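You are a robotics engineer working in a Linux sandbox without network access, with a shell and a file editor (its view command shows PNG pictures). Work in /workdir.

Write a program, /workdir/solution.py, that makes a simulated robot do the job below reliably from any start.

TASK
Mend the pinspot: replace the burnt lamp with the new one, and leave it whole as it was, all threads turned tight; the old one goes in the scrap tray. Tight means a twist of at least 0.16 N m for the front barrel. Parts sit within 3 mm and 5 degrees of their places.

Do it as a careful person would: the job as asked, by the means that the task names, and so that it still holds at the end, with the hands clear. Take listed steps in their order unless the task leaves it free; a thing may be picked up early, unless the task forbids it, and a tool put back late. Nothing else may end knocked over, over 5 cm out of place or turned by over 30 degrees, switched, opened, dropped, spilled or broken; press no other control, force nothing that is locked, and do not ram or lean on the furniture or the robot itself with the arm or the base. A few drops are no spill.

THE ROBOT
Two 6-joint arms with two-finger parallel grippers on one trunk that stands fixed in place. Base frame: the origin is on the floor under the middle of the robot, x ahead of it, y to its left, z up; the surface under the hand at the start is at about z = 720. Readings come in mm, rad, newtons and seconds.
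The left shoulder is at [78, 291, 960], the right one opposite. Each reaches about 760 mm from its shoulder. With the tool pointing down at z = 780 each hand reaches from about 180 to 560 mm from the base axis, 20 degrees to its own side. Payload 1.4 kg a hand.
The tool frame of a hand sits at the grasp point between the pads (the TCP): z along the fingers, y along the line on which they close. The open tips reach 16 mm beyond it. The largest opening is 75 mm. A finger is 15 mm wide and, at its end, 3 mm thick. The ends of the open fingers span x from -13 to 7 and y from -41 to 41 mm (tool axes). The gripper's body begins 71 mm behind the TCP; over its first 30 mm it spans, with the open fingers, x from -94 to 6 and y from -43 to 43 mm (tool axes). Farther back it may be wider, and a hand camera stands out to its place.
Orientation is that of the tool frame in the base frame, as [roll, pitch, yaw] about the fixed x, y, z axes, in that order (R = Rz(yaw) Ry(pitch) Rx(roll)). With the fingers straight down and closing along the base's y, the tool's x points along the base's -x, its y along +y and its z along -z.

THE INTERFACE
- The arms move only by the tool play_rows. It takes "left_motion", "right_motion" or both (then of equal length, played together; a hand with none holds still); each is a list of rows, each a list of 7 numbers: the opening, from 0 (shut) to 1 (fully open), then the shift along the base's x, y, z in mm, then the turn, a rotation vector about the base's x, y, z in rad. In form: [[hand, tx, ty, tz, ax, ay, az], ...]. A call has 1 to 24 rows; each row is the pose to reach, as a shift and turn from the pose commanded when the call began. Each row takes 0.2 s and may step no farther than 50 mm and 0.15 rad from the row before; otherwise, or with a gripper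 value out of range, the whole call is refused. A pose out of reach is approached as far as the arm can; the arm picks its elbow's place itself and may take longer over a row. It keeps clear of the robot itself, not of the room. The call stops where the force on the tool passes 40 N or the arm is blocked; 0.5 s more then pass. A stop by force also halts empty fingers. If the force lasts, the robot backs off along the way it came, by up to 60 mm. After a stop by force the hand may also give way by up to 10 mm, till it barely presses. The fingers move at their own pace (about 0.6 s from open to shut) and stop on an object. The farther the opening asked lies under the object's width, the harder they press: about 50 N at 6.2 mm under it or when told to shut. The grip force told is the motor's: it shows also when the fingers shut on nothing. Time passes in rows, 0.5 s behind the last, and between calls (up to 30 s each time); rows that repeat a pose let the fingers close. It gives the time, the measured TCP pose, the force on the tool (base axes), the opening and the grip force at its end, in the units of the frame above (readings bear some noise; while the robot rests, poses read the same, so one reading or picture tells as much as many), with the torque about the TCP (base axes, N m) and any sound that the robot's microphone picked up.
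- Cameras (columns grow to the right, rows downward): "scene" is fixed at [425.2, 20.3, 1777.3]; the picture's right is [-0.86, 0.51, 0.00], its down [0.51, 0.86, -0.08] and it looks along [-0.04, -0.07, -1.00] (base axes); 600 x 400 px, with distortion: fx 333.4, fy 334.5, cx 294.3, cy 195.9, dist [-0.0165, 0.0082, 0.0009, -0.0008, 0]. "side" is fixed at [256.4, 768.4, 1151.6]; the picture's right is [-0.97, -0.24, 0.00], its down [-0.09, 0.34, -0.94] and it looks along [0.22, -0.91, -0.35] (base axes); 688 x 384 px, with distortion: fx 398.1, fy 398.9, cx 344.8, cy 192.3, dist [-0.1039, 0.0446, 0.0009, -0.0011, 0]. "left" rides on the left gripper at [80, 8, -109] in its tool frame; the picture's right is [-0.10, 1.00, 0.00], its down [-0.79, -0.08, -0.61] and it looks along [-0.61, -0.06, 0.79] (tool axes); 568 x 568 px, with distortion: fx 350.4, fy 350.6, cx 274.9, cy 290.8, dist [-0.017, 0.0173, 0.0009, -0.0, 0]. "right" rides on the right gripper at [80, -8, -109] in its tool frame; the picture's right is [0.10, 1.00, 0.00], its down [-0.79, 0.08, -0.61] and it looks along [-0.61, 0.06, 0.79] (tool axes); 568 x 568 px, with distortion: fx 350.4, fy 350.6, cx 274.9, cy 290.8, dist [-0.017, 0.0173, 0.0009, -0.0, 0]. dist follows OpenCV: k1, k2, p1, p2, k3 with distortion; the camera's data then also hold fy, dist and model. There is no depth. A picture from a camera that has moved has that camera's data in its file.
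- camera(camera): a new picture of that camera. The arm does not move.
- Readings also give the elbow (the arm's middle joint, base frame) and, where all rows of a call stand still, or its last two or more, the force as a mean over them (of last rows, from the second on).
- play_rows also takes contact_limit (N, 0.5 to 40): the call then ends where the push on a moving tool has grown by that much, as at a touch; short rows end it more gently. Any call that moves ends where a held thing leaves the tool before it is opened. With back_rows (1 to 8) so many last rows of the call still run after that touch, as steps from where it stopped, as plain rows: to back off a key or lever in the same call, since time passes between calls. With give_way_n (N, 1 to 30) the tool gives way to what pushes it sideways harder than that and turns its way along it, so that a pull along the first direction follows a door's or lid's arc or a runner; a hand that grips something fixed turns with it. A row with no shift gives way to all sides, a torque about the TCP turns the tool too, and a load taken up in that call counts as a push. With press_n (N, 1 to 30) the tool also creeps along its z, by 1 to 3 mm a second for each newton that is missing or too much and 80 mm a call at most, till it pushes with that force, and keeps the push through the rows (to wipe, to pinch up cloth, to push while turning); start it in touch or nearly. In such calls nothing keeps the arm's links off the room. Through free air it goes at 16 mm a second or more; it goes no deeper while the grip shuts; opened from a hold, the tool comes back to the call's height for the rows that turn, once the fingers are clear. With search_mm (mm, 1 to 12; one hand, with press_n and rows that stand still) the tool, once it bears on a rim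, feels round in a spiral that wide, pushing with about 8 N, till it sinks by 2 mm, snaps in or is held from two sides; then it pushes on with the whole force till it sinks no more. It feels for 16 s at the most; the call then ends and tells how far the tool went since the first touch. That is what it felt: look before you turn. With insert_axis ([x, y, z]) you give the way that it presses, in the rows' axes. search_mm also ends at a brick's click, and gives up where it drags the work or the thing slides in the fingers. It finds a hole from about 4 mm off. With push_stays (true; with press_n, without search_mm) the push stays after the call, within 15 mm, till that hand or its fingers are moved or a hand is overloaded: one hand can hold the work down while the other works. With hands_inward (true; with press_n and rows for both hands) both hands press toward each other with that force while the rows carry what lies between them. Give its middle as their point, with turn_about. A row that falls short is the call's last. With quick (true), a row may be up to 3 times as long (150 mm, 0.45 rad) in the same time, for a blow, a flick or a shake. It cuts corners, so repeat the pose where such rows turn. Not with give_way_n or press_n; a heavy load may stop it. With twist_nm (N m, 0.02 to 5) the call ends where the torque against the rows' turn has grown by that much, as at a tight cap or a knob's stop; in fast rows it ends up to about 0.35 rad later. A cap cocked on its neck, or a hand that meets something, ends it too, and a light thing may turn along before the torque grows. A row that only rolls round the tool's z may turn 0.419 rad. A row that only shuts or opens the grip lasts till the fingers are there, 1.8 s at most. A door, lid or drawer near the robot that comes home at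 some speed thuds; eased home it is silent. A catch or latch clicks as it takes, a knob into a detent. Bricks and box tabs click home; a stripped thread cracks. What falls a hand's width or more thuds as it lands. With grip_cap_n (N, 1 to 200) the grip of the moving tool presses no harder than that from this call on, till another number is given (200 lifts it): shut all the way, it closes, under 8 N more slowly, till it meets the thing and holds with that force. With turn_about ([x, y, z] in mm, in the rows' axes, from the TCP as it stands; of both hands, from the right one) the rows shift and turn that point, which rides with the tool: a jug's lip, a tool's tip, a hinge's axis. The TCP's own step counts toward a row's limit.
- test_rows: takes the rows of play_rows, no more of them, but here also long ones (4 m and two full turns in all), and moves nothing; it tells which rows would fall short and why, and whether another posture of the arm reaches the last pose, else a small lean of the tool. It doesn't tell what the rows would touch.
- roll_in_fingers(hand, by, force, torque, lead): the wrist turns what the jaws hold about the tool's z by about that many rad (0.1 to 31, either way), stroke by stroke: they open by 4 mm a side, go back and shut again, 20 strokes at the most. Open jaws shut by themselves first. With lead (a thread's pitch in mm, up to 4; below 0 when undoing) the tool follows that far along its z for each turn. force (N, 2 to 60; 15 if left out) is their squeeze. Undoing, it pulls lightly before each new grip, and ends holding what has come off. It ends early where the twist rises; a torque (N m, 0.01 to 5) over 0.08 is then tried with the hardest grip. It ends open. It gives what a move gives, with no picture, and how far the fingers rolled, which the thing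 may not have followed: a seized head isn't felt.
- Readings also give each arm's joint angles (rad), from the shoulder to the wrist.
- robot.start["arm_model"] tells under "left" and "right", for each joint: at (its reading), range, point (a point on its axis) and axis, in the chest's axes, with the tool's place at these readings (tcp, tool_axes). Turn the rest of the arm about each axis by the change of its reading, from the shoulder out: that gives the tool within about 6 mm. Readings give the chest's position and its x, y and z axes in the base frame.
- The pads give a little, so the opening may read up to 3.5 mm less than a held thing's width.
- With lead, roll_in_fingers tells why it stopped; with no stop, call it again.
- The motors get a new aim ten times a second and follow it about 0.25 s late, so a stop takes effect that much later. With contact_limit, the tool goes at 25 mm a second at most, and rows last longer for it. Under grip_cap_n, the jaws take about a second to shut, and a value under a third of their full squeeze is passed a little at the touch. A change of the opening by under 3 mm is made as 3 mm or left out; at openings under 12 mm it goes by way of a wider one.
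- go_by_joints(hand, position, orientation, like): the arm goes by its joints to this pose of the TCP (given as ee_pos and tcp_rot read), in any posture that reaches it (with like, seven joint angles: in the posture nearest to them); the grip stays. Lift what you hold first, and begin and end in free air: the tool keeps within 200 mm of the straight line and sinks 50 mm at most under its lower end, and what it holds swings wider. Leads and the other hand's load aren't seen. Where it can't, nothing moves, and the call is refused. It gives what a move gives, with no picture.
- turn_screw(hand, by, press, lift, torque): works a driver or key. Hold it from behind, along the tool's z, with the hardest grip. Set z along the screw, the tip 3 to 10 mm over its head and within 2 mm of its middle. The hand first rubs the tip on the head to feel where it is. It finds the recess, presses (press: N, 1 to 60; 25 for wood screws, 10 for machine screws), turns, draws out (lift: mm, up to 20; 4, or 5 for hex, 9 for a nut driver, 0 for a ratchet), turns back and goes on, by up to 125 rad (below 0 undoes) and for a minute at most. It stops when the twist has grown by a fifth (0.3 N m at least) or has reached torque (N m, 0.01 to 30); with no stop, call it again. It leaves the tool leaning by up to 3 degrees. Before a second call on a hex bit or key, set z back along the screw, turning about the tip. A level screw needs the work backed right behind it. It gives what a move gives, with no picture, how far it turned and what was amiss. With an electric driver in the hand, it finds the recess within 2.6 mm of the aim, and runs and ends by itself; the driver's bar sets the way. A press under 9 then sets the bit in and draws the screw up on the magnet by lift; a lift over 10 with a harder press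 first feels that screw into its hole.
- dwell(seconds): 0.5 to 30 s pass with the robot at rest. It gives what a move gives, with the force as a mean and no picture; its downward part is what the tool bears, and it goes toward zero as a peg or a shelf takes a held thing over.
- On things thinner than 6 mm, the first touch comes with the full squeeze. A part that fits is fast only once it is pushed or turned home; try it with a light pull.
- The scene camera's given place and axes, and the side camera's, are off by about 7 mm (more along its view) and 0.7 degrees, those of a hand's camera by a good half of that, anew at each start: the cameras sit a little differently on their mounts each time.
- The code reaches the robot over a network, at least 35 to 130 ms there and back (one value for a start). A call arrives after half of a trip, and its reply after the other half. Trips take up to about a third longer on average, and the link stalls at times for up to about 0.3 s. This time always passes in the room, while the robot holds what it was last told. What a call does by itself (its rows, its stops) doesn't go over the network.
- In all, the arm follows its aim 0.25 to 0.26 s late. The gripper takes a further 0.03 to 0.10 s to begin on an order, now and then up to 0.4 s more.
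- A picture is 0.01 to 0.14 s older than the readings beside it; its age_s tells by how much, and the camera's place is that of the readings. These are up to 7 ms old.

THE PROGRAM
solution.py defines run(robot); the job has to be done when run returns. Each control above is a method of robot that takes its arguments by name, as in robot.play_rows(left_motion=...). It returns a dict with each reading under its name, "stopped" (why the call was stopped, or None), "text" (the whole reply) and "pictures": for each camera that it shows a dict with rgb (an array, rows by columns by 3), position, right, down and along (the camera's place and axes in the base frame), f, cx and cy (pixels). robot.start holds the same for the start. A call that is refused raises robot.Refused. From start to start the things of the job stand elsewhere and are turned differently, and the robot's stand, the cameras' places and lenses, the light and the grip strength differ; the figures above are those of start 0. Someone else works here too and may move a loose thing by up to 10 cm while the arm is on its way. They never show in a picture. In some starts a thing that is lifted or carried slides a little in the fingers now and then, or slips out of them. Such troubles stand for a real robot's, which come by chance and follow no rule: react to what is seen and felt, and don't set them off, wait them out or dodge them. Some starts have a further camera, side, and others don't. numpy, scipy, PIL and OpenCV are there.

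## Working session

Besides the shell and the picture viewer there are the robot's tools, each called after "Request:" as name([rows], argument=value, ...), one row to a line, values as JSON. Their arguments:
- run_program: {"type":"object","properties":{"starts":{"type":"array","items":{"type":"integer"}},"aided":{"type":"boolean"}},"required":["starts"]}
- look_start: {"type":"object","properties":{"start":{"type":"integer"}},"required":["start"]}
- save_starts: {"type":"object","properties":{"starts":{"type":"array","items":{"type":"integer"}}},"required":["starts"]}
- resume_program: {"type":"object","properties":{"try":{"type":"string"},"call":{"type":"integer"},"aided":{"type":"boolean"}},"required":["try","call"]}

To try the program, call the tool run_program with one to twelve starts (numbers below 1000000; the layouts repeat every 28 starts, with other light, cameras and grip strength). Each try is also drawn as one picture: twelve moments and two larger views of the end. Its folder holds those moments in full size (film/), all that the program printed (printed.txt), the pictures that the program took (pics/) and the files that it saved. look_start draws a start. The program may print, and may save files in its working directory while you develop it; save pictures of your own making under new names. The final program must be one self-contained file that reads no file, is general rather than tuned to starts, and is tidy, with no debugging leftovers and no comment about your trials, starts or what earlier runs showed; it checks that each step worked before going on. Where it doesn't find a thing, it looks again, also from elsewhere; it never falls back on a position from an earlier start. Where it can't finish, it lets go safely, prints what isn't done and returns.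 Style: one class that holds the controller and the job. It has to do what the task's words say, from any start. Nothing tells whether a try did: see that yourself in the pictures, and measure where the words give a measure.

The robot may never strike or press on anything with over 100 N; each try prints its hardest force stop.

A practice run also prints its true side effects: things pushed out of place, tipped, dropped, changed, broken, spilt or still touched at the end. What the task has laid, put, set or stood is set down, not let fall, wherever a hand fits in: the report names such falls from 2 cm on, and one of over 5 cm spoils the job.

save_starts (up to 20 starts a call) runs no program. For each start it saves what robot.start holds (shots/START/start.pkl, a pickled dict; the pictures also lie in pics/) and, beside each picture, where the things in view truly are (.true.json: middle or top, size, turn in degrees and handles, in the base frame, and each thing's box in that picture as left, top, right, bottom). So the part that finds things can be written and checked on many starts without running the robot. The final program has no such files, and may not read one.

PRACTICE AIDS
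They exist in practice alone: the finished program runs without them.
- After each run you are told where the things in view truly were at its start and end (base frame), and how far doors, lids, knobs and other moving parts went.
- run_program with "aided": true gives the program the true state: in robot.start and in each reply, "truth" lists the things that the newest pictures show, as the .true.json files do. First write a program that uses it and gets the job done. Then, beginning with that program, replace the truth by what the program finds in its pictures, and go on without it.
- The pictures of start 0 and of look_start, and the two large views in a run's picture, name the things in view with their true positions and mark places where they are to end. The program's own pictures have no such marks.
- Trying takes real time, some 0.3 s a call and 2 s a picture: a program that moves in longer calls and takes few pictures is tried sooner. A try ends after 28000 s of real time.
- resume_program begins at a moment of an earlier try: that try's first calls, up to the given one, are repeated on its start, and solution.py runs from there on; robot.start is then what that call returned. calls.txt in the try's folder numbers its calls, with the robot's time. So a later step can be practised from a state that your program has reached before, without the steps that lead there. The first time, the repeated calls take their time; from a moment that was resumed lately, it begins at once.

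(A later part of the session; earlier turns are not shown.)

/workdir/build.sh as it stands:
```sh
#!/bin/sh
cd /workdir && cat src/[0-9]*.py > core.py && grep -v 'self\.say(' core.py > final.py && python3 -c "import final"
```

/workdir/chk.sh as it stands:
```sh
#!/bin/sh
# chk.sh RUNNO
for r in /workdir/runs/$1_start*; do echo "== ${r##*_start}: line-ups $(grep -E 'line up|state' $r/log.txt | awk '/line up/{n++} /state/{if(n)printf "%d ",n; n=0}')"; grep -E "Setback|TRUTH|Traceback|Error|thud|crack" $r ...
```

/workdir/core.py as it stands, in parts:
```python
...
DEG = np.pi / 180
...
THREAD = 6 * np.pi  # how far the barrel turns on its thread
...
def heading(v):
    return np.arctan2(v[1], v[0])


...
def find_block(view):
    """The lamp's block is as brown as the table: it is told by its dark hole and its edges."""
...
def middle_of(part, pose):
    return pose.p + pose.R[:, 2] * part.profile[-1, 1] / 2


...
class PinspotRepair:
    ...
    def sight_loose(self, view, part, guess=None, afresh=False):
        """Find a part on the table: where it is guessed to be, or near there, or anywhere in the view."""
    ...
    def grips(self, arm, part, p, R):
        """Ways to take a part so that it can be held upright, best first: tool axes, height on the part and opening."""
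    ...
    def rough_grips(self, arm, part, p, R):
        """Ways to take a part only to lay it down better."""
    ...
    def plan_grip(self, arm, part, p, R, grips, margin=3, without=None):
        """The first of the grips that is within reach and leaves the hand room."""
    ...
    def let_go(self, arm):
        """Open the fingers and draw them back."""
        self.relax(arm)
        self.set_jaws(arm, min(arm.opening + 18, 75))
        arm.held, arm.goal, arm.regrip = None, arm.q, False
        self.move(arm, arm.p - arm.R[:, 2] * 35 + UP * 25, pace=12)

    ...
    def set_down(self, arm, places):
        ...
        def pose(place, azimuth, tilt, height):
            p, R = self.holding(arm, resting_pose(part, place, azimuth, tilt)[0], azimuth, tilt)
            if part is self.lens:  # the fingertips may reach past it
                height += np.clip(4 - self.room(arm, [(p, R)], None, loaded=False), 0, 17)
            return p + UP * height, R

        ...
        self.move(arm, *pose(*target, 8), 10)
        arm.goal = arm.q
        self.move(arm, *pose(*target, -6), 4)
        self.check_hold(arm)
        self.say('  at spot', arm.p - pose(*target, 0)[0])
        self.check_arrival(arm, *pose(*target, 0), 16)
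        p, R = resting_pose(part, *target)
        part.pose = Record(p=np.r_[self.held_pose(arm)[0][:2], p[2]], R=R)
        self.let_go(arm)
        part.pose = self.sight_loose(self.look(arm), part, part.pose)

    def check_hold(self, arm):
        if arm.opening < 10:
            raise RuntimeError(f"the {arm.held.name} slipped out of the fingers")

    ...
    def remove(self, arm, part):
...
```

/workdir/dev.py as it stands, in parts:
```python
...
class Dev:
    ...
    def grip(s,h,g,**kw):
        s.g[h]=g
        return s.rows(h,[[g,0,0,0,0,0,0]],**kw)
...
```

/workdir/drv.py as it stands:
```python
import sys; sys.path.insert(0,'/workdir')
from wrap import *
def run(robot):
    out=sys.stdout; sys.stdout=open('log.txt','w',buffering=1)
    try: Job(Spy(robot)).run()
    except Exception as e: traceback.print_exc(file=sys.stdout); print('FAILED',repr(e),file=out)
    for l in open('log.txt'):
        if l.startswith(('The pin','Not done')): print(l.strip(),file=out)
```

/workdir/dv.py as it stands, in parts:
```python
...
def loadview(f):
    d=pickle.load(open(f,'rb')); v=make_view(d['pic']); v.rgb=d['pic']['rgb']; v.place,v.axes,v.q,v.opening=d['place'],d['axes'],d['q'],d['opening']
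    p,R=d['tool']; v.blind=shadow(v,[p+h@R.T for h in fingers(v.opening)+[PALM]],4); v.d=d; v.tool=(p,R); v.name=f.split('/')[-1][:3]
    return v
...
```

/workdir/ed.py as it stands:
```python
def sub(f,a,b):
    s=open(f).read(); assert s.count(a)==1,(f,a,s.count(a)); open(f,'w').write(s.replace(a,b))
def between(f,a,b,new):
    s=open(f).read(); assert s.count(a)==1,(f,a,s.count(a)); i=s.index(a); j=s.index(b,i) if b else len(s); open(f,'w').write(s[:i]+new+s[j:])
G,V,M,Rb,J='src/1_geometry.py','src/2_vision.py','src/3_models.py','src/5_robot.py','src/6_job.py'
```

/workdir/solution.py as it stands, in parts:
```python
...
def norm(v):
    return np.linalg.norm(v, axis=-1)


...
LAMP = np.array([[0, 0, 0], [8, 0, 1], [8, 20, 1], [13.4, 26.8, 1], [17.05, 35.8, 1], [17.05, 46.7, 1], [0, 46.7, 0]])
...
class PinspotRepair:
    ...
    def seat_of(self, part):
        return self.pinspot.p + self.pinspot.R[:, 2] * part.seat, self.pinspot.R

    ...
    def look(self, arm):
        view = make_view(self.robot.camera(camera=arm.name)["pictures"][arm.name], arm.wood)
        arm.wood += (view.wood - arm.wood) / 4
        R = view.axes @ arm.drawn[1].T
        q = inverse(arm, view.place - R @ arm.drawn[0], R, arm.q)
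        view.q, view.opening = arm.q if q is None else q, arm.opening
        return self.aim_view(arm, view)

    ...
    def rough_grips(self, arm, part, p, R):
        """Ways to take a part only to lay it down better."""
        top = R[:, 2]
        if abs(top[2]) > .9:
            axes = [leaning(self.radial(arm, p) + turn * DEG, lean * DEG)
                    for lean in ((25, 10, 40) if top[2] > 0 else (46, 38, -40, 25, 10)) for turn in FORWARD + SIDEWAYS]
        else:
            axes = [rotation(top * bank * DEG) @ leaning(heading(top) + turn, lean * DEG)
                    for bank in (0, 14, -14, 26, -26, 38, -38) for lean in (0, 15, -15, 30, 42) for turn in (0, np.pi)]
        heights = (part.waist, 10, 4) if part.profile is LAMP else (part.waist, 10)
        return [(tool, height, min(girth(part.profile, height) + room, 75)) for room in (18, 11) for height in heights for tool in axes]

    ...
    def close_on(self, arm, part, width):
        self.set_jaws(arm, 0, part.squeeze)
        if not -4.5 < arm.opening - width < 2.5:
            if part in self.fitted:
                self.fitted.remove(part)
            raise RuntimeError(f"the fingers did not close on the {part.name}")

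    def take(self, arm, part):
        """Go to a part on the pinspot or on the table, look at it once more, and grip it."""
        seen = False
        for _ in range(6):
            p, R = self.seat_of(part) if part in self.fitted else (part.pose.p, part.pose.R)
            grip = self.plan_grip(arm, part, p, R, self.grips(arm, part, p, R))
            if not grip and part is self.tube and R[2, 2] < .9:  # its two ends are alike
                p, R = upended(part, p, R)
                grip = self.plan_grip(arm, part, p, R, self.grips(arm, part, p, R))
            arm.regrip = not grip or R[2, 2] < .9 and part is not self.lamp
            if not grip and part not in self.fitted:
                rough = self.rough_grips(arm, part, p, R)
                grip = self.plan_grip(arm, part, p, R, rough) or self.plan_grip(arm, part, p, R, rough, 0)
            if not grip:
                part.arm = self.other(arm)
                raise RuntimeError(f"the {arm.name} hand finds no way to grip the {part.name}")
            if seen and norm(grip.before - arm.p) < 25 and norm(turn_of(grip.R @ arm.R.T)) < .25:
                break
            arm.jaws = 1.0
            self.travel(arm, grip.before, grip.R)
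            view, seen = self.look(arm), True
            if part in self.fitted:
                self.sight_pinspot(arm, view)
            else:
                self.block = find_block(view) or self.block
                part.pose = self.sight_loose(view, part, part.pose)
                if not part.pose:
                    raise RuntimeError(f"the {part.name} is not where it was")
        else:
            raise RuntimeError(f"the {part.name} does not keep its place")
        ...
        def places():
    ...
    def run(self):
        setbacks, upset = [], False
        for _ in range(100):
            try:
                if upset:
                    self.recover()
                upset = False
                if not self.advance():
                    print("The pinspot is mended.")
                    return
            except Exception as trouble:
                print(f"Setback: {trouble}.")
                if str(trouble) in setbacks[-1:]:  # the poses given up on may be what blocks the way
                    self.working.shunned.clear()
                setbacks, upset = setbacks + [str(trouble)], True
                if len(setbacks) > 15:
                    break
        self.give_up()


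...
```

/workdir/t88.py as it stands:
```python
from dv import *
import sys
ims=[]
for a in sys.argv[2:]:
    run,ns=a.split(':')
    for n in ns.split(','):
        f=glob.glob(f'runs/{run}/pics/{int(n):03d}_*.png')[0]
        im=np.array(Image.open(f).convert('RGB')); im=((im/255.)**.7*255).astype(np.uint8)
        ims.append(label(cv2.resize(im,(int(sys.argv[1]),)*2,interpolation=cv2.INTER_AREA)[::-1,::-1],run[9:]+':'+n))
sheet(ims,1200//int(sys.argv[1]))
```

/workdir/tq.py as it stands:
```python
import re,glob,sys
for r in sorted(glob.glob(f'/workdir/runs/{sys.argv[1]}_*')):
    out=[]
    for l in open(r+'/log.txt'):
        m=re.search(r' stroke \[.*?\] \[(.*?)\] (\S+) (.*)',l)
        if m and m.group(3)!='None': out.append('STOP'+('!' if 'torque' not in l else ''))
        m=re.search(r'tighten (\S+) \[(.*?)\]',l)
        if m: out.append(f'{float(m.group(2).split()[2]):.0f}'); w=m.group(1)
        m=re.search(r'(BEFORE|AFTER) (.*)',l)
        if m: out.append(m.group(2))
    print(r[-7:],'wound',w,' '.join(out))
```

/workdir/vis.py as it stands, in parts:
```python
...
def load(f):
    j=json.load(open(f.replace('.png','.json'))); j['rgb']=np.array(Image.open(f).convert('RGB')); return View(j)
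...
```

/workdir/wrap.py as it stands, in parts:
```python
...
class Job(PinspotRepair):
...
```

Request:
run_program(starts=[171,65,80,173], aided=true)

```text
start 171: the program ran to its end; ended at 487 s after 252 calls; force stops 0; side effects: ps barrel is still touched; picture: runs/084_start171/film.png
truly, at the start (base frame, mm): amber filter lens middle [455.0, -20.0, 848.0], turned -90.0 degrees; new lamp middle [574.0, 183.0, 733.0], turned -162.0 degrees; front barrel middle [455.0, -20.0, 826.0], turned -90.0 degrees; scrap tray top [347.0, -197.0, 724.0], turned -93.0 degrees; scrap tray middle [347.0, -197.0, 736.0], turned -93.0 degrees; lamp block middle [490.0, 154.0, 729.0], turned -90.0 degrees; pinspot body middle [455.0, -20.0, 758.0], turned -90.0 degrees
truly, at the end (base frame, mm): amber filter lens middle [426.0, -48.0, 849.0], turned -64.0 degrees; new lamp middle [574.0, 183.0, 733.0], turned -162.0 degrees; front barrel middle [427.0, -49.0, 834.0], turned 21.0 degrees; scrap tray top [347.0, -197.0, 724.0], turned -93.0 degrees; pinspot body middle [430.0, -51.0, 758.0], turned -54.0 degrees; scrap tray middle [347.0, -197.0, 736.0], turned -93.0 degrees; lamp block middle [490.0, 154.0, 729.0], turned -90.0 degrees; pinspot leaflet middle [764.0, -46.0, 853.0], turned -81.0 degrees

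start 65: the program ran to its end; ended at 455 s after 243 calls; force stops 0; side effects: none; picture: runs/084_start65/film.png
truly, at the start (base frame, mm): amber filter lens middle [355.0, 30.0, 848.0], turned -90.0 degrees; new lamp middle [497.0, 179.0, 734.0], turned -151.0 degrees; front barrel middle [355.0, 30.0, 826.0], turned -90.0 degrees; scrap tray top [326.0, -274.0, 724.0], turned -113.0 degrees; pinspot body middle [355.0, 30.0, 758.0], turned -90.0 degrees; scrap tray middle [326.0, -274.0, 736.0], turned -113.0 degrees; pinspot leaflet middle [579.0, -105.0, 853.0], turned -82.0 degrees; lamp block middle [378.0, 349.0, 729.0], turned -110.0 degrees
truly, at the end (base frame, mm): new lamp middle [497.0, 179.0, 734.0], turned -151.0 degrees; front barrel middle [335.0, 8.0, 832.0], turned -50.0 degrees; scrap tray top [326.0, -274.0, 724.0], turned -113.0 degrees; pinspot body middle [335.0, 8.0, 758.0], turned -65.0 degrees; lamp block middle [378.0, 349.0, 729.0], turned -110.0 degrees; pinspot leaflet middle [579.0, -105.0, 853.0], turned -82.0 degrees; scrap tray middle [326.0, -274.0, 736.0], turned -113.0 degrees

start 80: the program ran to its end; ended at 466 s after 235 calls; force stops 0; side effects: ps barrel is still touched; picture: runs/084_start80/film.png
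truly, at the start (base frame, mm): amber filter lens middle [405.0, 80.0, 848.0], turned -90.0 degrees; new lamp middle [411.0, 362.0, 733.0], turned -139.0 degrees; front barrel middle [405.0, 80.0, 826.0], turned -90.0 degrees; scrap tray top [453.0, -183.0, 724.0], turned -83.0 degrees; lamp block middle [387.0, 281.0, 729.0], turned -83.0 degrees; pinspot body middle [405.0, 80.0, 758.0], turned -90.0 degrees; scrap tray middle [453.0, -183.0, 736.0], turned -83.0 degrees; pinspot leaflet middle [617.0, 201.0, 853.0], turned -85.0 degrees
truly, at the end (base frame, mm): new lamp middle [411.0, 362.0, 733.0], turned -139.0 degrees; front barrel middle [384.0, 57.0, 832.0], turned 0.0 degrees; scrap tray top [453.0, -183.0, 724.0], turned -83.0 degrees; pinspot body middle [384.0, 57.0, 758.0], turned -61.0 degrees; lamp block middle [387.0, 281.0, 729.0], turned -83.0 degrees; pinspot leaflet middle [617.0, 201.0, 853.0], turned -85.0 degrees; scrap tray middle [453.0, -183.0, 736.0], turned -83.0 degrees

start 173: the program ran to its end; ended at 457 s after 236 calls; force stops 0; side effects: none; picture: runs/084_start173/film.png
truly, at the start (base frame, mm): amber filter lens middle [505.0, 30.0, 848.0], turned -90.0 degrees; new lamp middle [447.0, 225.0, 733.0], turned 120.0 degrees; front barrel middle [505.0, 30.0, 826.0], turned -90.0 degrees; scrap tray top [445.0, -190.0, 724.0], turned -113.0 degrees; scrap tray middle [445.0, -190.0, 736.0], turned -113.0 degrees; pinspot body middle [505.0, 30.0, 758.0], turned -90.0 degrees; lamp block middle [516.0, 350.0, 729.0], turned -121.0 degrees
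truly, at the end (base frame, mm): amber filter lens middle [505.0, 30.0, 848.0], turned -82.0 degrees; new lamp middle [447.0, 225.0, 733.0], turned 120.0 degrees; front barrel middle [505.0, 30.0, 832.0], turned -57.0 degrees; scrap tray top [445.0, -190.0, 724.0], turned -113.0 degrees; pinspot body middle [505.0, 30.0, 758.0], turned -90.0 degrees; pinspot leaflet middle [748.0, -15.0, 853.0], turned -82.0 degrees; scrap tray middle [445.0, -190.0, 736.0], turned -113.0 degrees; lamp block middle [516.0, 350.0, 729.0], turned -121.0 degrees
```

```bash
cd /workdir; cp cand_082.py solution.py; for r in runs/084_*; do echo == $r; grep "LOOSE\|ERR\|pull\|Setback" $r/log.txt | sed -n '/LOOSE\|ERR/,$p' | sed 's/^\[[^]]*\] *//' | paste - - | cut -c1-190; done
```

```text
== runs/084_start171
LOOSE 0 before: body [455.0, -20.0, 758.0] -90.0 barrel 832.0 0 | 3 [-1.  -2.  -0.6] [-26.   9.  -2.] 55.1 stopped in row	pull 11.7 [ 0.9  0.1 -1.3] 55.1
LOOSE 1 before: body [455.0, -20.0, 758.0] -90.0 barrel 832.0 0 | 1 [-0.4 -0.7 -1.5] [-24.  12.  -4.] 55.5 stopped in row	pull 13.3 [-1.   0.5 -2.3] 55.5
LOOSE 2 before: body [455.0, -20.0, 758.0] -90.0 barrel 832.0 0 | 1 [-1.1  1.8  0.2] [-43.  22.  -6.] 55.5 stopped in row	pull 12.3 [-1.6 -0.9 -2.8] 55.5
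LOOSE 3 before: body [455.0, -20.0, 758.0] -90.0 barrel 832.0 0 | 1 [-1.2 -0.7 -0.8] [-37.  16.  -2.] 55.5 stopped in row	pull 11.6 [-2.1 -0.1 -2.4] 55.5
LOOSE 4 before: body [455.0, -20.0, 758.0] -90.0 barrel 832.0 0 | 0 [0.1 1.3 0.1] [-54.  31.  -9.] 55.5 stopped in row	pull 5.3 [ 1.8  1.4 -2.1] 55.5
LOOSE 5 before: body [455.0, -20.0, 758.0] -90.0 barrel 832.0 0 | 0 [-4.8 -4.6 -0.8] [-34.  19.  -1.] 55.5 stopped in row	pull 13.6 [-1.2  0.  -1.7] 55.5
LOOSE 6 before: body [455.0, -20.0, 758.0] -90.0 barrel 832.0 0 | 0 [-1.4 -2.2 -0.7] [-2. -6. -2.] 55.5 stopped in row	pull 9.3 [-0.8  0.3 -3.4] 55.5
LOOSE 7 before: body [455.0, -20.0, 758.0] -90.0 barrel 832.0 0 | 1 [-0.4 -0.7 -0.9] [-40.  17.  -2.] 55.5 stopped in row	pull 12.5 [ 0.2 -0.2 -2.3] 55.5
LOOSE 8 before: body [455.0, -20.0, 758.0] -90.0 barrel 832.0 0 | 130 [-9.5  0.6  0.5] [  0. -58. -33.] 45.1 	pull 4.2 [-0.5 -0.3 -2.5] 42.9
ERR the pinspot is not where it was	
== runs/084_start173
LOOSE 0 before: body [505.0, 30.0, 758.0] -90.0 barrel 832.0 0 | 4 [-0.7 -1.1 -0.4] [-36.   4.  -5.] 53.8 stopped in row	pull 15.6 [ 0.8  0.6 -1.4] 53.8
LOOSE 1 before: body [505.0, 30.0, 758.0] -90.0 barrel 832.0 0 | 5 [-2.7 -1.8  0.4] [-10. -10.  -1.] 53.8 stopped in row	pull 14.1 [-2.5 -1.3 -2.9] 53.8
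LOOSE 2 before: body [505.0, 30.0, 758.0] -90.0 barrel 832.0 0 | 6 [-8.2 -7.8 -2.3] [-8. -5.  1.] 53.8 stopped in row	pull 15.4 [-0.3 -0.1 -2.6] 53.8
LOOSE 3 before: body [505.0, 30.0, 758.0] -90.0 barrel 832.0 0 | 3 [-1.3 -1.3  0.5] [-18.  -7.   4.] 53.8 stopped in row	pull 15.7 [-0.4 -0.1 -2.5] 53.8
LOOSE 4 before: body [505.0, 30.0, 758.0] -90.0 barrel 832.0 0 | 1 [-4.6 -4.3  0.6] [-19. -11.  -2.] 53.8 stopped in row	pull 14.8 [-2.1 -1.  -2.1] 53.8
LOOSE 5 before: body [505.0, 30.0, 758.0] -90.0 barrel 832.0 0 | 3 [-0.7 -0.5 -0.6] [-33.  12.  -6.] 53.8 stopped in row	pull 14.5 [-0.4  0.2 -3.1] 53.8
LOOSE 6 before: body [505.0, 30.0, 758.0] -90.0 barrel 832.0 0 | 2 [-3.1 -3.  -1.7] [-18. -12.  -4.] 53.8 stopped in row	pull 12.1 [ 7.3  7.7 -2.3] 53.8
ERR the pinspot is not where it was	
== runs/084_start65
LOOSE 0 before: body [355.0, 30.0, 758.0] -90.0 barrel 832.0 0 | 3 [-1.3 -1.8 -0.2] [-23.   6.  -3.] 55.3 stopped in row	pull 9.8 [ 0.8 -1.2 -2.4] 55.3
LOOSE 1 before: body [355.0, 30.0, 758.0] -90.0 barrel 832.0 0 | 0 [-1.  -0.9 -0.3] [-15.   6.  -8.] 55.0 stopped in row	pull 9.3 [ 0.  -1.2 -2.5] 55.0
LOOSE 2 before: body [355.0, 30.0, 758.0] -90.0 barrel 832.0 0 | 0 [-0.5 -1.  -0.3] [-4.  4. -8.] 54.5 stopped in row	pull 6.7 [ 0.1  0.8 -2.8] 54.4
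LOOSE 3 before: body [355.0, 30.0, 758.0] -90.0 barrel 832.0 0 | 0 [ 0.8 -1.2 -0.2] [-33.  15.  -8.] 54.3 stopped in row	pull 9.5 [ 0.9  0.2 -1.9] 54.2
LOOSE 4 before: body [355.0, 30.0, 758.0] -90.0 barrel 832.0 0 | -1 [-1.5 -1.3 -0.9] [ 9. -2. -2.] 54.2 stopped in row	pull 10.3 [-0.7 -1.1 -3. ] 54.0
LOOSE 5 before: body [355.0, 30.0, 758.0] -90.0 barrel 832.0 0 | 0 [-0.4  0.6 -0.6] [-42.  12.  -5.] 54.0 stopped in row	pull 11.7 [-0.1  2.  -1.2] 54.0
LOOSE 6 before: body [355.0, 30.0, 758.0] -90.0 barrel 832.0 0 | 0 [-0.3  1.5 -0.5] [-51.  16.  -3.] 53.9 stopped in row	pull 2.8 [ 0.1 -0.7 -3.1] 53.9
LOOSE 7 before: body [355.0, 30.0, 758.0] -90.0 barrel 832.0 0 | 0 [-0.2  0.5  0.3] [-45.   2.  -7.] 53.9 stopped in row	pull 9.2 [-0.9  0.4 -2.1] 53.9
ERR the right arm was stopped in row 14 (right hand): the held thing left the tool; the commanded pose is now the measured one	
== runs/084_start80
LOOSE 0 before: body [405.0, 80.0, 758.0] -90.0 barrel 832.0 0 | 43 [-0.6 -0.9  1.3] [ -2. -19.  -8.] 51.8 stopped in row	pull 14.3 [ 0.2 -0.4 -3. ] 51.8
LOOSE 1 before: body [403.0, 80.0, 758.0] -88.0 barrel 832.0 0 | 1 [-2.2 -3.2 -0.2] [-8. -3. -2.] 54.5 stopped in row	pull 14.4 [-1.8 -1.8 -3. ] 54.4
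LOOSE 2 before: body [403.0, 80.0, 758.0] -88.0 barrel 832.0 0 | 5 [ 0.1  0.1 -0.5] [-44.  17.  -4.] 53.8 stopped in row	pull 11.5 [-0.5 -1.6 -2.4] 53.8
LOOSE 3 before: body [403.0, 80.0, 758.0] -88.0 barrel 832.0 0 | 5 [-1.9 -2.9 -1.4] [-26.  -6.  -3.] 53.8 stopped in row	pull 14.5 [-0.7 -0.4 -2.4] 53.6
LOOSE 4 before: body [403.0, 80.0, 758.0] -88.0 barrel 832.0 0 | 5 [-1.6 -1.7  0.2] [-55.  22.  -2.] 53.8 stopped in row	pull 8.5 [ 0.6  1.7 -1.9] 53.8
LOOSE 5 before: body [403.0, 80.0, 758.0] -88.0 barrel 832.0 0 | 2 [-1.1 -0.8 -0.9] [-25.   5.  -2.] 54.5 stopped in row	pull 11.6 [ 0.   0.6 -2. ] 54.4
LOOSE 6 before: body [403.0, 80.0, 758.0] -88.0 barrel 832.0 0 | 6 [-0.6 -0.4 -1. ] [-35.  12.  -6.] 53.8 stopped in row	pull 11.3 [ 1.5  1.1 -2.3] 53.8
LOOSE 7 before: body [403.0, 80.0, 758.0] -88.0 barrel 832.0 0 | 1 [-3.4 -3.8 -0.5] [-30.  19.   3.] 54.5 stopped in row	pull 13.9 [ 1.   1.5 -1.3] 54.5
ERR the right arm was stopped in row 14 (right hand): the held thing left the tool; the commanded pose is now the measured one	
```

```bash
cd /workdir; for r in 072_start89 072_start92 075_start1125 075_start9133 083_start173; do echo == $r $(grep -B40 "stroke.*stopped" runs/$r/log.txt | sed -n '/BEFORE/,$p' | grep -c " stroke ") strokes; grep -A14 "stroke.*stopped" runs/$r/log.txt | grep tighten | awk '{gsub(/[][]/," "); printf "%s:%s ",$5,$8}'; echo; done; for f in runs/0[678]*_start*/log.txt; do grep tighten $f | tail -1 | awk '{print $5}'; done | sort -n | awk '{a[NR]=$1} END{print NR,a[1],a[2],a[3],a[int(NR/2)],a[NR-2],a[NR-1],a[NR]}'; grep -h BEFORE runs/0[78]*_start*/log.txt | awk '{gsub(/[][,]/," "); print $7}' | sort | uniq -c
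```

```text
== 072_start89 11 strokes
886:3. 890:8. 894:8. 1043:6. 1047:-2. 1051:-3. 1055:5. 1059:9. 1063:12. 
== 072_start92 4 strokes
440:7. 1043:6. 
== 075_start1125 11 strokes
886:7. 890:0. 894:5. 1043:8. 1047:5. 1051:5. 1055:4. 1059:3. 1063:6. 
== 075_start9133 1 strokes
91:2. 95:-1. 99:1. 103:2. 
== 083_start173 1 strokes
104:7. 
88 0.3 0.3 0.4 1090 1121 1148 1363
     47 832.0
      2 835.0
     19 836.0
```

```bash
cd /workdir; for f in runs/0[678]*_start*/log.txt; do grep -q "tight True" $f && grep tighten $f | tail -1 | awk '$5>10{print $5}'; done | sort -n | awk '{a[NR]=$1} END{print NR,a[1],a[2],a[3],a[int(NR/2)],a[NR]}'; cat > e7.py <<'E'
from ed import *
sub(J,'''                self.let_go(arm)
                self.tight = True
                return
''','''                self.let_go(arm)
                self.tight = self.wound > THREAD - np.pi
                if not self.tight:  # it binds before the end of its thread, so it has to be set on anew
                    self.remove(arm, self.barrel)
                return
''')
E
python3 e7.py; ./build.sh; python3 t88.py 300 082_start169:$(ls runs/082_start169/pics | grep "left.png" | cut -c1-3 | awk '$1>250' | head -16 | tr '\n' ',' | sed 's/,$//')
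```

```text
74 1073 1073 1078 1091 1363
```

View /workdir/v/a.png

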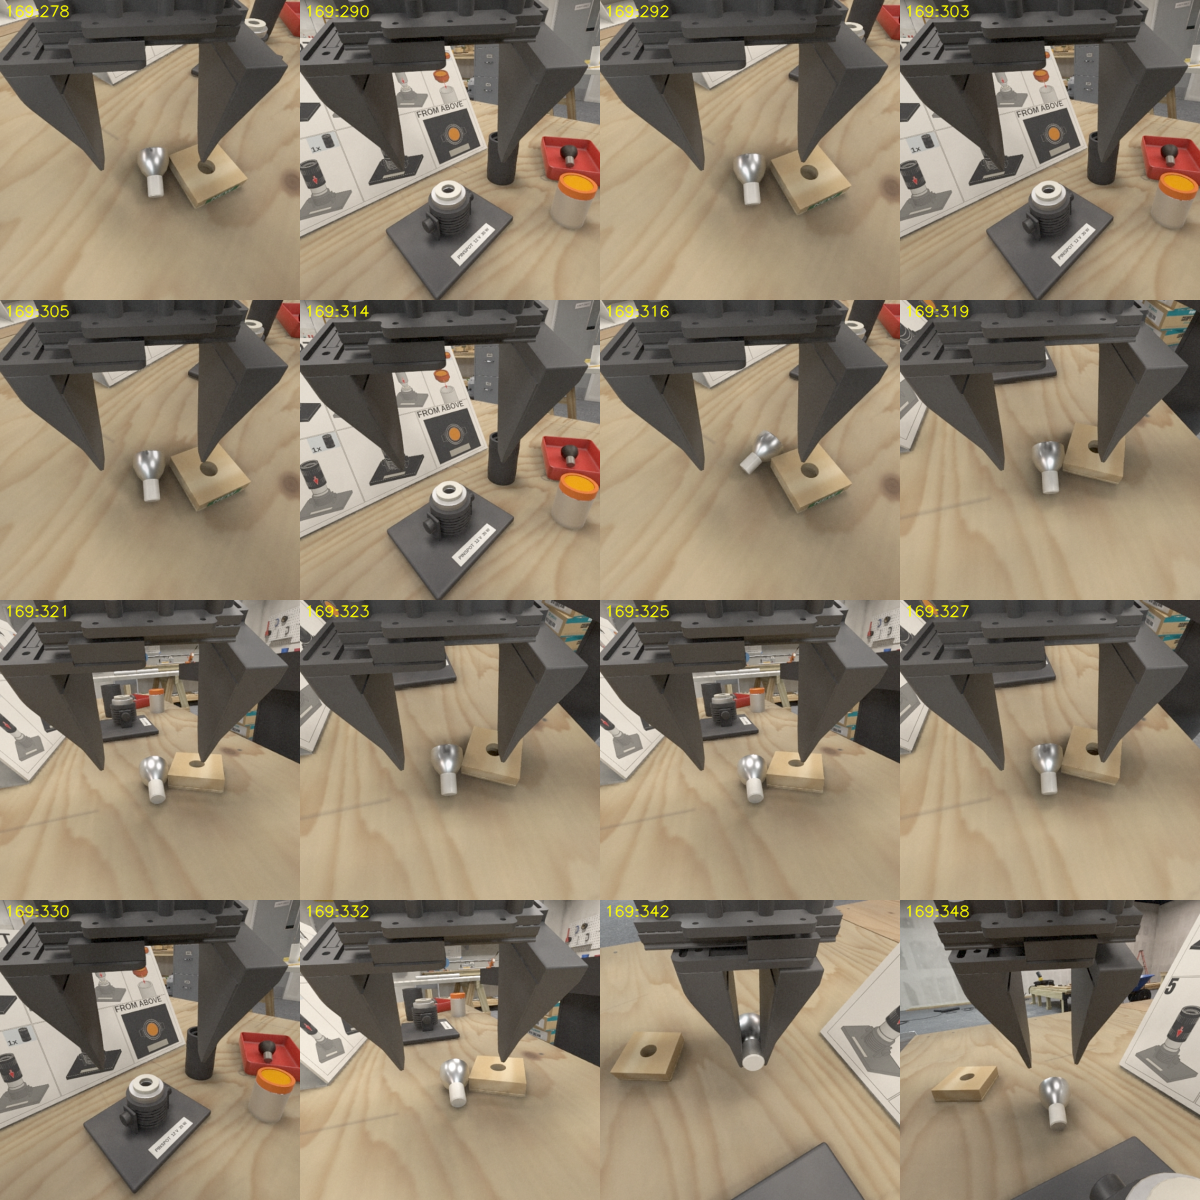

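```bash
cd /workdir; grep -A14 "scrapped True" runs/083_start169/log.txt | head -16 | cut -c1-170; for r in runs/0[678]*_start*; do k=${r##*start}; [ $((k % 28)) = 1 ] && echo $r $(cat $r/log.txt $r/printed.txt 2>/dev/null | grep -c "did not close on the new"); done; cat > t89.py <<'E'
from wrap import *
from dv import loadview
run=sys.argv[1]
st=sorted(int(f[6:-4]) for f in os.listdir(f'runs/{run}') if f.startswith('state'))
for k in st:
    n,d=pickle.load(open(f'runs/{run}/state_{k}.pkl','rb')); s=Job.__new__(Job); s.__dict__.update(d); s.say=lambda *a:0
    if s.laid: break
arm=s.left; part=s.lamp
print(k,'block',s.block and (s.block.p,heading(s.block.R[:,0])/DEG),'lamp',part.pose.p,part.pose.R[:,2])
for f in sorted(os.listdir(f'runs/{run}/views')):
    if k<int(f[:3])<k+12:
        v=loadview(f'runs/{run}/views/{f}'); b=find_block(v); print(f,'block',b and (b.p,round(heading(b.R[:,0])/DEG),round(b.score,2)), [v.d['truth'][x]['centre'] for x in('lamp block','new lamp')])
        s.block=b or s.block; part.pose=s.sight_loose(v,part,part.pose); p,R=part.pose.p,part.pose.R
        for name,gs in (('normal',s.grips(arm,part,p,R)),('rough',s.rough_grips(arm,part,p,R))):
            for m in (3,0):
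                g=s.plan_grip(arm,part,p,R,gs,m); print('  ',name,m,g and (g.p,g.R[:,2].round(2),round(g.opening),round(g.width)))
        print('   lamp',middle_of(part,part.pose),R[:,2])
E
python3 t89.py 083_start169
```

```text
[231 t483 c38] state [] held [None, None] scrapped True tight False
[234 t491 c39]   loose new lamp (array([439.4, 262.2, 731. ]), array([ 0.6, -0.7,  0.3]), 0.67, np.float64(1.28))
[239 t501 c39]   at grip [ 1.1 -0.   1.1]
[241 t504 c39] state [] held ['new lamp', None] scrapped True tight False
[244 t513 c40]   grasp 0.4 [-16.   -0.2  18.2] [-56.9  -0.2  -7.1] SLID
[246 t519 c40]   at spot [-0.1 -0.6 -6.5]
[250 t524 c44]   loose new lamp (array([486.7, 123.3, 732.3]), array([0.3, 0.9, 0.2]), 0.64, np.float64(1.33))
[250 t524 c44] state [] held [None, None] scrapped True tight False
[252 t532 c45]   loose new lamp (array([485.6, 123.7, 731.3]), array([0.3, 0.9, 0.3]), 0.78, np.float64(1.53))
[255 t539 c45]   at grip [ 0.1  0.9 -1.1]
[257 t543 c45] state [] held ['new lamp', None] scrapped True tight False
[263 t556 c46]   side 0.94 210 [-1.2  1.6  0.1]
[263 t556 c46]   grasp 0.74 [30.2 -0.4 32.1] [-41.1   0.3 -39.9] 
[263 t556 c46]   line up [ -1.9   2.1 110.6] pin 0.88 100 [458.  -24.3 720.6] [ 0.3 -0.2]
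[266 t560 c47]   side 0.95 203 [-1.   1.5 -0. ]
[266 t560 c47]   grasp 0.69 [30.3 -0.5 31.9] [-40.3   0.6 -40.8] 
runs/060_start57 0
runs/068_start85 1
runs/074_start113 0
runs/079_start113 0
runs/079_start57 2
runs/080_start141 0
runs/082_start169 3
runs/083_start169 0
231 block (array([400.8 , 215.61, 719.63]), np.float64(61.76628931753648)) lamp [425.64 281.48 724.69] [ 0.64 -0.73  0.25]
234.pkl block None [[398.0, 225.0, 729.0], [438.0, 264.0, 733.0]]
   normal 3 None
   normal 0 None
   rough 3 (array([429.51, 273.36, 736.3 ]), array([ 0.,  0., -1.]), 34, 16)
   rough 0 (array([429.51, 273.36, 736.3 ]), array([ 0.,  0., -1.]), 34, 16)
   lamp [439.38 262.17 731.  ] [ 0.64 -0.73  0.25]
```

```bash
cd /workdir; grep -A26 "scrapped True" runs/079_start57/log.txt | head -24 | cut -c1-170; python3 t89.py 079_start57;  grep -A16 "scrapped True" runs/068_start85/log.txt | head -12 | cut -c1-170;
```

```text
[231 t477 c32] state [] held [None, None] scrapped True tight False
[234 t485 c32]   loose new lamp (array([439. , 263.8, 731.4]), array([ 0.6, -0.7,  0.3]), 0.79, np.float64(1.4))
[239 t494 c32]   at grip [1.2 0.6 0.1]
[240 t495 c32] 
Setback: the fingers did not close on the new lamp.
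[248 t510 c33]   loose new lamp (array([439.4, 265.1, 731.2]), array([ 0.6, -0.7,  0.3]), 0.75, np.float64(1.37))
[250 t515 c34]   at grip [ 0.2  0.6 -0.4]
[251 t516 c34] 
Setback: the fingers did not close on the new lamp.
[259 t531 c35]   loose new lamp (array([439.3, 265.3, 731.8]), array([ 0.6, -0.7,  0.3]), 0.74, np.float64(1.39))
[268 t545 c35]   at grip [-1.1  0.5 -0.7]
[270 t550 c35] state [] held ['new lamp', None] scrapped True tight False
[273 t559 c36]   grasp 0.37 [-14.9  -0.1  15.7] [-57.3  -0.1   1.1] SLID
[275 t564 c36]   at spot [ 0.3 -0.3 -2. ]
[279 t570 c39]   loose new lamp (array([485.2, 123.7, 733. ]), array([0.3, 0.9, 0.2]), 0.76, np.float64(1.44))
[279 t570 c39] state [] held [None, None] scrapped True tight False
[281 t577 c39]   loose new lamp (array([482.6, 122.7, 730.7]), array([0.3, 0.9, 0.3]), 0.81, np.float64(1.59))
[286 t586 c39]   at grip [-1.5  0.3 -2.9]
[288 t590 c39] state [] held ['new lamp', None] scrapped True tight False
[294 t604 c40]   side 0.9 201 [-1.3  1.8 -0.1]
[294 t604 c41]   grasp 0.79 [30.1 -0.3 31.8] [-40.8   0.1 -40.2] 
[294 t604 c41]   line up [ -1.6   0.1 111.8] pin 0.86 100 [459.4 -22.2 720.7] [ 0.2 -0.1]
[297 t607 c41]   side 0.92 198 [-0.8  1.9 -0.4]
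[297 t607 c41]   grasp 0.65 [30.  -0.3 31.5] [-39.6   0.3 -41.4] 
231 block (array([399.71, 218.53, 720.03]), np.float64(62.126039784258225)) lamp [425.21 282.68 725.07] [ 0.64 -0.72  0.25]
234.pkl block None [[398.0, 225.0, 729.0], [438.0, 264.0, 733.0]]
   normal 3 None
   normal 0 None
   rough 3 (array([429.1 , 274.96, 736.71]), array([ 0.,  0., -1.]), 34, 16)
   rough 0 (array([429.1 , 274.96, 736.71]), array([ 0.,  0., -1.]), 34, 16)
   lamp [439.01 263.81 731.45] [ 0.64 -0.72  0.25]
[228 t470 c29] state [] held [None, None] scrapped True tight False
[231 t478 c30]   loose new lamp (array([439. , 265.4, 732.6]), array([ 0.6, -0.7,  0.3]), 0.64, np.float64(1.27))
[233 t483 c30]   at grip [ 0.7 -0.7  0.9]
[234 t484 c30] 
Setback: the fingers did not close on the new lamp.
[242 t499 c31]   loose new lamp (array([438.8, 266.4, 732.4]), array([ 0.6, -0.7,  0.3]), 0.64, np.float64(1.29))
[246 t507 c31]   at grip [ 0.   0.4 -0.6]
[248 t511 c31] state [] held ['new lamp', None] scrapped True tight False
[251 t520 c32]   grasp 0.3 [ 5.9  0.  12.5] [-55.3  -0.  -14.8] SLID
[253 t526 c32]   at spot [1.8 0.3 0.5]
[257 t532 c32]   loose new lamp (array([492.5, 143.2, 733.6]), array([0.3, 0.9, 0.2]), 0.54, np.float64(1.23))
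[257 t532 c32] state [] held [None, None] scrapped True tight False
```

```bash
cd /workdir; cat > e7.py <<'E'
from ed import *
sub(J,"        heights = (part.waist, 10, 4) if part.profile is LAMP else (part.waist, 10)\n","        heights = part.waist, 4.5 if part.profile is LAMP else 10\n")
sub(J,'''                self.fitted.remove(part)
            raise RuntimeError(f"the fingers did not''','''                self.fitted.remove(part)
            else:
                arm.shunned.append((arm.p, arm.R))
            raise RuntimeError(f"the fingers did not''')
sub(J,'''        seen = False
        for _ in range(6):
            p, R = self.seat_of(part) if part in self.fitted else (part.pose.p, part.pose.R)
''','''        places = []
        for _ in range(6):
            p, R = self.seat_of(part) if part in self.fitted else (part.pose.p, part.pose.R)
            places.append(p)
''')
sub(J,'''            if seen and norm(grip.before''','''            if len(places) > 1 and norm(grip.before''')
sub(J,'''            view, seen = self.look(arm), True
''','''            if len(places) > 3 and np.ptp(places[-3:], axis=0).max() < 5:  # it keeps its place, only the choice of grip wavers
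                break
            view = self.look(arm)
''')
sub(J,'''                if str(trouble) in setbacks[-1:]:  # the poses given up on may be what blocks the way
                    self.working.shunned.clear()
                setbacks, upset = setbacks + [str(trouble)], True
''','''                setbacks, upset = setbacks + [(str(trouble), len(self.working.shunned))], True
                if setbacks[-1] in setbacks[-2:-1]:  # the shunned poses may be what blocks the way
                    self.working.shunned.clear()
''')
E
python3 e7.py; ./build.sh; cp drv.py solution.py
```

```text
(no output)
```

Request:
run_program(starts=[169,57,85,197,171,173,80,65], aided=true)

```text
start 169: the program ran to its end; ended at 967 s after 479 calls; force stops 0; side effects: none; picture: runs/085_start169/film.png
truly, at the start (base frame, mm): amber filter lens middle [455.0, -20.0, 848.0], turned -90.0 degrees; new lamp middle [438.0, 264.0, 733.0], turned 97.0 degrees; front barrel middle [455.0, -20.0, 826.0], turned -90.0 degrees; scrap tray top [390.0, -321.0, 724.0], turned -61.0 degrees; lamp block middle [398.0, 225.0, 729.0], turned -118.0 degrees; scrap tray middle [390.0, -321.0, 736.0], turned -61.0 degrees; pinspot body middle [455.0, -20.0, 758.0], turned -90.0 degrees; pinspot leaflet middle [679.0, -52.0, 853.0], turned -94.0 degrees
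truly, at the end (base frame, mm): amber filter lens middle [456.0, -19.0, 848.0], turned -94.0 degrees; new lamp middle [455.0, -20.0, 804.0], turned 132.0 degrees; front barrel middle [455.0, -20.0, 826.0], turned -78.0 degrees; burnt lamp middle [385.0, -326.0, 738.0], turned -89.0 degrees; scrap tray top [390.0, -321.0, 724.0], turned -61.0 degrees; scrap tray middle [390.0, -321.0, 736.0], turned -61.0 degrees; lamp block middle [396.0, 224.0, 729.0], turned -119.0 degrees
The pinspot is mended.

start 57: the program ran to its end; ended at 956 s after 472 calls; force stops 0; side effects: none; picture: runs/085_start57/film.png
truly, at the start (base frame, mm): amber filter lens middle [455.0, -20.0, 848.0], turned -90.0 degrees; new lamp middle [438.0, 264.0, 733.0], turned 97.0 degrees; front barrel middle [455.0, -20.0, 826.0], turned -90.0 degrees; scrap tray top [390.0, -321.0, 724.0], turned -61.0 degrees; lamp block middle [398.0, 225.0, 729.0], turned -118.0 degrees; pinspot body middle [455.0, -20.0, 758.0], turned -90.0 degrees; scrap tray middle [390.0, -321.0, 736.0], turned -61.0 degrees; pinspot leaflet middle [679.0, -52.0, 853.0], turned -94.0 degrees
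truly, at the end (base frame, mm): amber filter lens middle [454.0, -20.0, 848.0], turned -94.0 degrees; new lamp middle [455.0, -20.0, 804.0], turned 133.0 degrees; front barrel middle [455.0, -20.0, 826.0], turned -65.0 degrees; burnt lamp middle [379.0, -325.0, 737.0], turned -118.0 degrees; scrap tray top [390.0, -321.0, 724.0], turned -61.0 degrees; scrap tray middle [390.0, -321.0, 736.0], turned -61.0 degrees; lamp block middle [397.0, 225.0, 729.0], turned -119.0 degrees
The pinspot is mended.

start 85: the program ran to its end; ended at 974 s after 484 calls; force stops 0; side effects: none; picture: runs/085_start85/film.png
truly, at the start (base frame, mm): amber filter lens middle [455.0, -20.0, 848.0], turned -90.0 degrees; new lamp middle [438.0, 264.0, 733.0], turned 97.0 degrees; front barrel middle [455.0, -20.0, 826.0], turned -90.0 degrees; scrap tray top [390.0, -321.0, 724.0], turned -61.0 degrees; lamp block middle [398.0, 225.0, 729.0], turned -118.0 degrees; pinspot body middle [455.0, -20.0, 758.0], turned -90.0 degrees; scrap tray middle [390.0, -321.0, 736.0], turned -61.0 degrees; pinspot leaflet middle [679.0, -52.0, 853.0], turned -94.0 degrees
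truly, at the end (base frame, mm): amber filter lens middle [454.0, -20.0, 848.0], turned -90.0 degrees; new lamp middle [455.0, -20.0, 804.0], turned 130.0 degrees; front barrel middle [455.0, -20.0, 826.0], turned -61.0 degrees; burnt lamp middle [383.0, -325.0, 738.0], turned -98.0 degrees; scrap tray top [390.0, -321.0, 724.0], turned -61.0 degrees; scrap tray middle [390.0, -321.0, 736.0], turned -61.0 degrees; lamp block middle [398.0, 225.0, 729.0], turned -118.0 degrees
The pinspot is mended.

start 197: the program ran to its end; ended at 995 s after 490 calls; force stops 0; side effects: none; picture: runs/085_start197/film.png
truly, at the start (base frame, mm): amber filter lens middle [455.0, -20.0, 848.0], turned -90.0 degrees; new lamp middle [438.0, 264.0, 733.0], turned 97.0 degrees; front barrel middle [455.0, -20.0, 826.0], turned -90.0 degrees; scrap tray top [390.0, -321.0, 724.0], turned -61.0 degrees; pinspot body middle [455.0, -20.0, 758.0], turned -90.0 degrees; lamp block middle [398.0, 225.0, 729.0], turned -118.0 degrees; scrap tray middle [390.0, -321.0, 736.0], turned -61.0 degrees; pinspot leaflet middle [679.0, -52.0, 853.0], turned -94.0 degrees
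truly, at the end (base frame, mm): amber filter lens middle [456.0, -20.0, 848.0], turned -97.0 degrees; new lamp middle [455.0, -20.0, 804.0], turned 133.0 degrees; front barrel middle [455.0, -20.0, 826.0], turned -56.0 degrees; burnt lamp middle [386.0, -325.0, 738.0], turned -96.0 degrees; scrap tray top [390.0, -321.0, 724.0], turned -61.0 degrees; scrap tray middle [390.0, -321.0, 736.0], turned -61.0 degrees; lamp block middle [397.0, 225.0, 729.0], turned -118.0 degrees
The pinspot is mended.

start 171: the program ran to its end; ended at 1006 s after 488 calls; force stops 0; side effects: none; picture: runs/085_start171/film.png
truly, at the start (base frame, mm): amber filter lens middle [455.0, -20.0, 848.0], turned -90.0 degrees; new lamp middle [574.0, 183.0, 733.0], turned -162.0 degrees; front barrel middle [455.0, -20.0, 826.0], turned -90.0 degrees; scrap tray top [347.0, -197.0, 724.0], turned -93.0 degrees; scrap tray middle [347.0, -197.0, 736.0], turned -93.0 degrees; lamp block middle [490.0, 154.0, 729.0], turned -90.0 degrees; pinspot body middle [455.0, -20.0, 758.0], turned -90.0 degrees
truly, at the end (base frame, mm): lens tube middle [454.0, -20.0, 817.0], turned -92.0 degrees; amber filter lens middle [455.0, -20.0, 848.0], turned -97.0 degrees; new lamp middle [455.0, -20.0, 804.0], turned 166.0 degrees; front barrel middle [455.0, -20.0, 826.0], turned -70.0 degrees; burnt lamp middle [346.0, -210.0, 738.0], turned -33.0 degrees; scrap tray top [347.0, -197.0, 724.0], turned -93.0 degrees; scrap tray middle [347.0, -197.0, 736.0], turned -93.0 degrees; lamp block middle [490.0, 154.0, 729.0], turned -90.0 degrees
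The pinspot is mended.

start 173: the program ran to its end; ended at 988 s after 483 calls; force stops 0; side effects: none; picture: runs/085_start173/film.png
truly, at the start (base frame, mm): amber filter lens middle [505.0, 30.0, 848.0], turned -90.0 degrees; new lamp middle [447.0, 225.0, 733.0], turned 120.0 degrees; front barrel middle [505.0, 30.0, 826.0], turned -90.0 degrees; scrap tray top [445.0, -190.0, 724.0], turned -113.0 degrees; scrap tray middle [445.0, -190.0, 736.0], turned -113.0 degrees; pinspot body middle [505.0, 30.0, 758.0], turned -90.0 degrees; lamp block middle [516.0, 350.0, 729.0], turned -121.0 degrees
truly, at the end (base frame, mm): lens tube middle [503.0, 30.0, 817.0], turned -99.0 degrees; amber filter lens middle [503.0, 30.0, 848.0], turned -101.0 degrees; new lamp middle [504.0, 29.0, 804.0], turned 142.0 degrees; front barrel middle [504.0, 29.0, 826.0], turned -101.0 degrees; burnt lamp middle [442.0, -197.0, 738.0], turned -41.0 degrees; scrap tray top [445.0, -190.0, 724.0], turned -113.0 degrees; lamp block middle [516.0, 350.0, 729.0], turned -121.0 degrees; scrap tray middle [445.0, -190.0, 736.0], turned -113.0 degrees
The pinspot is mended.

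start 80: the program ran to its end; ended at 876 s after 422 calls; force stops 0; side effects: none; picture: runs/085_start80/film.png
truly, at the start (base frame, mm): amber filter lens middle [405.0, 80.0, 848.0], turned -90.0 degrees; new lamp middle [411.0, 362.0, 733.0], turned -139.0 degrees; front barrel middle [405.0, 80.0, 826.0], turned -90.0 degrees; scrap tray top [453.0, -183.0, 724.0], turned -83.0 degrees; lamp block middle [387.0, 281.0, 729.0], turned -83.0 degrees; pinspot body middle [405.0, 80.0, 758.0], turned -90.0 degrees; scrap tray middle [453.0, -183.0, 736.0], turned -83.0 degrees; pinspot leaflet middle [617.0, 201.0, 853.0], turned -85.0 degrees
truly, at the end (base frame, mm): lens tube middle [404.0, 80.0, 817.0], turned -87.0 degrees; amber filter lens middle [404.0, 80.0, 848.0], turned -86.0 degrees; new lamp middle [405.0, 80.0, 804.0], turned 139.0 degrees; front barrel middle [405.0, 80.0, 826.0], turned -147.0 degrees; burnt lamp middle [451.0, -194.0, 738.0], turned -46.0 degrees; scrap tray top [453.0, -183.0, 724.0], turned -83.0 degrees; lamp block middle [387.0, 281.0, 729.0], turned -83.0 degrees; scrap tray middle [453.0, -183.0, 736.0], turned -83.0 degrees; pinspot body middle [405.0, 80.0, 758.0], turned -90.0 degrees; pinspot leaflet middle [617.0, 201.0, 853.0], turned -85.0 degrees
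The pinspot is mended.

start 65: the program ran to its end; ended at 942 s after 462 calls; force stops 0; side effects: none; picture: runs/085_start65/film.png
truly, at the start (base frame, mm): amber filter lens middle [355.0, 30.0, 848.0], turned -90.0 degrees; new lamp middle [497.0, 179.0, 734.0], turned -151.0 degrees; front barrel middle [355.0, 30.0, 826.0], turned -90.0 degrees; scrap tray top [326.0, -274.0, 724.0], turned -113.0 degrees; pinspot body middle [355.0, 30.0, 758.0], turned -90.0 degrees; scrap tray middle [326.0, -274.0, 736.0], turned -113.0 degrees; pinspot leaflet middle [579.0, -105.0, 853.0], turned -82.0 degrees; lamp block middle [378.0, 349.0, 729.0], turned -110.0 degrees
truly, at the end (base frame, mm): amber filter lens middle [355.0, 30.0, 848.0], turned -92.0 degrees; new lamp middle [355.0, 30.0, 804.0], turned 126.0 degrees; front barrel middle [355.0, 30.0, 826.0], turned -80.0 degrees; burnt lamp middle [330.0, -288.0, 737.0], turned -104.0 degrees; scrap tray top [328.0, -280.0, 724.0], turned -114.0 degrees; scrap tray middle [328.0, -280.0, 736.0], turned -114.0 degrees; lamp block middle [378.0, 349.0, 729.0], turned -110.0 degrees; pinspot body middle [355.0, 30.0, 758.0], turned -90.0 degrees
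The pinspot is mended.
```

```bash
cd /workdir; cp cand_082.py solution.py; ./chk.sh 085; for r in runs/085_*; do echo ${r##*start} $(grep "unstroke" $r/log.txt | tail -2 | awk '{print $5,($NF=="None"?"-":"STOP")}') pull $(grep " pull" $r/log.txt | awk '{print $5}'); done; python3 tq.py 085 | cut -c1-170
```

```text
== 169: line-ups 3 2 2 
== 171: line-ups 3 2 2 
      1       334 TRUTH front barrel [497.0, -179.0, 766.0] -> [515.0, -255.0, 766.0] tilt 0
== 173: line-ups 3 2 2 
== 197: line-ups 5 2 2 
      1       337 TRUTH front barrel [477.0, -179.0, 766.0] -> [383.0, -174.0, 766.0] tilt 0
      1 Setback: the front barrel is not where it was.
== 57: line-ups 3 2 2 
== 65: line-ups 3 2 2 
== 80: line-ups 2 2 2 
== 85: line-ups 3 2 2 
169 40 - -90 - pull 1.2 1.3 1.2 9.9
171 40 - -90 - pull 1.2 1.2 1.0 8.6
173 35 - -60 - pull 1.1 1.0 0.8 1.1 12.8
197 40 - -90 - pull 0.9 1.2 1.0 7.5 6.5
57 40 - -90 - pull 1.0 1.2 1.1 9.5
65 40 - -90 - pull 0.7 1.0 0.7 8.1
80 120 - 0 - pull 1.8 1.1 10.4
85 -220 STOP -350 - pull 1.2 1.1 1.0 1.3 1.5 6.6
tart169 wound 1112 [455.0, -18.0, 836.0] -71.0 -90.0 5 -1 7 4 2 2 4 6 2 8 8 13 15 20 20 25 30 29 27 29 31 32 31 48 56 [455.0, -20.0, 826.0] -78.0 -90.0
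tart171 wound 1100 [455.0, -20.0, 832.0] -69.0 -90.0 3 -1 6 4 5 5 11 11 20 17 23 25 30 29 24 28 31 35 42 43 39 17 33 40 57 [455.0, -20.0, 826.0] -70.0 -90.0
tart173 wound 1125 [504.0, 29.0, 832.0] -100.0 -91.0 4 1 3 5 4 2 6 11 10 8 16 18 19 17 7 21 12 15 23 25 26 28 28 31 32 41 48 48 44 35 51 [504.0, 29.0, 826.0] -101.0 -91.0
tart197 wound 1089 [455.0, -20.0, 832.0] -56.0 -90.0 1 3 7 13 6 5 14 22 22 22 17 23 28 29 27 22 29 31 39 56 [455.0, -20.0, 826.0] -56.0 -90.0
start57 wound 1098 [455.0, -20.0, 832.0] -65.0 -90.0 5 3 8 8 12 12 12 19 23 25 28 30 30 26 30 30 29 28 31 7 22 32 41 52 [455.0, -20.0, 826.0] -65.0 -90.0
start65 wound 1095 [355.0, 30.0, 832.0] -79.0 -90.0 1 6 0 5 1 8 15 19 19 25 23 28 22 25 11 27 25 26 28 39 44 65 [355.0, 30.0, 826.0] -80.0 -90.0
start80 wound 1076 [405.0, 80.0, 832.0] -147.0 -90.0 8 14 9 15 23 23 22 30 28 28 30 32 31 60 [405.0, 80.0, 826.0] -147.0 -90.0
start85 wound 1095 [455.0, -20.0, 832.0] -61.0 -90.0 3 4 9 -2 -1 15 11 13 27 19 29 30 30 22 16 26 19 31 46 67 [455.0, -20.0, 826.0] -61.0 -90.0
```

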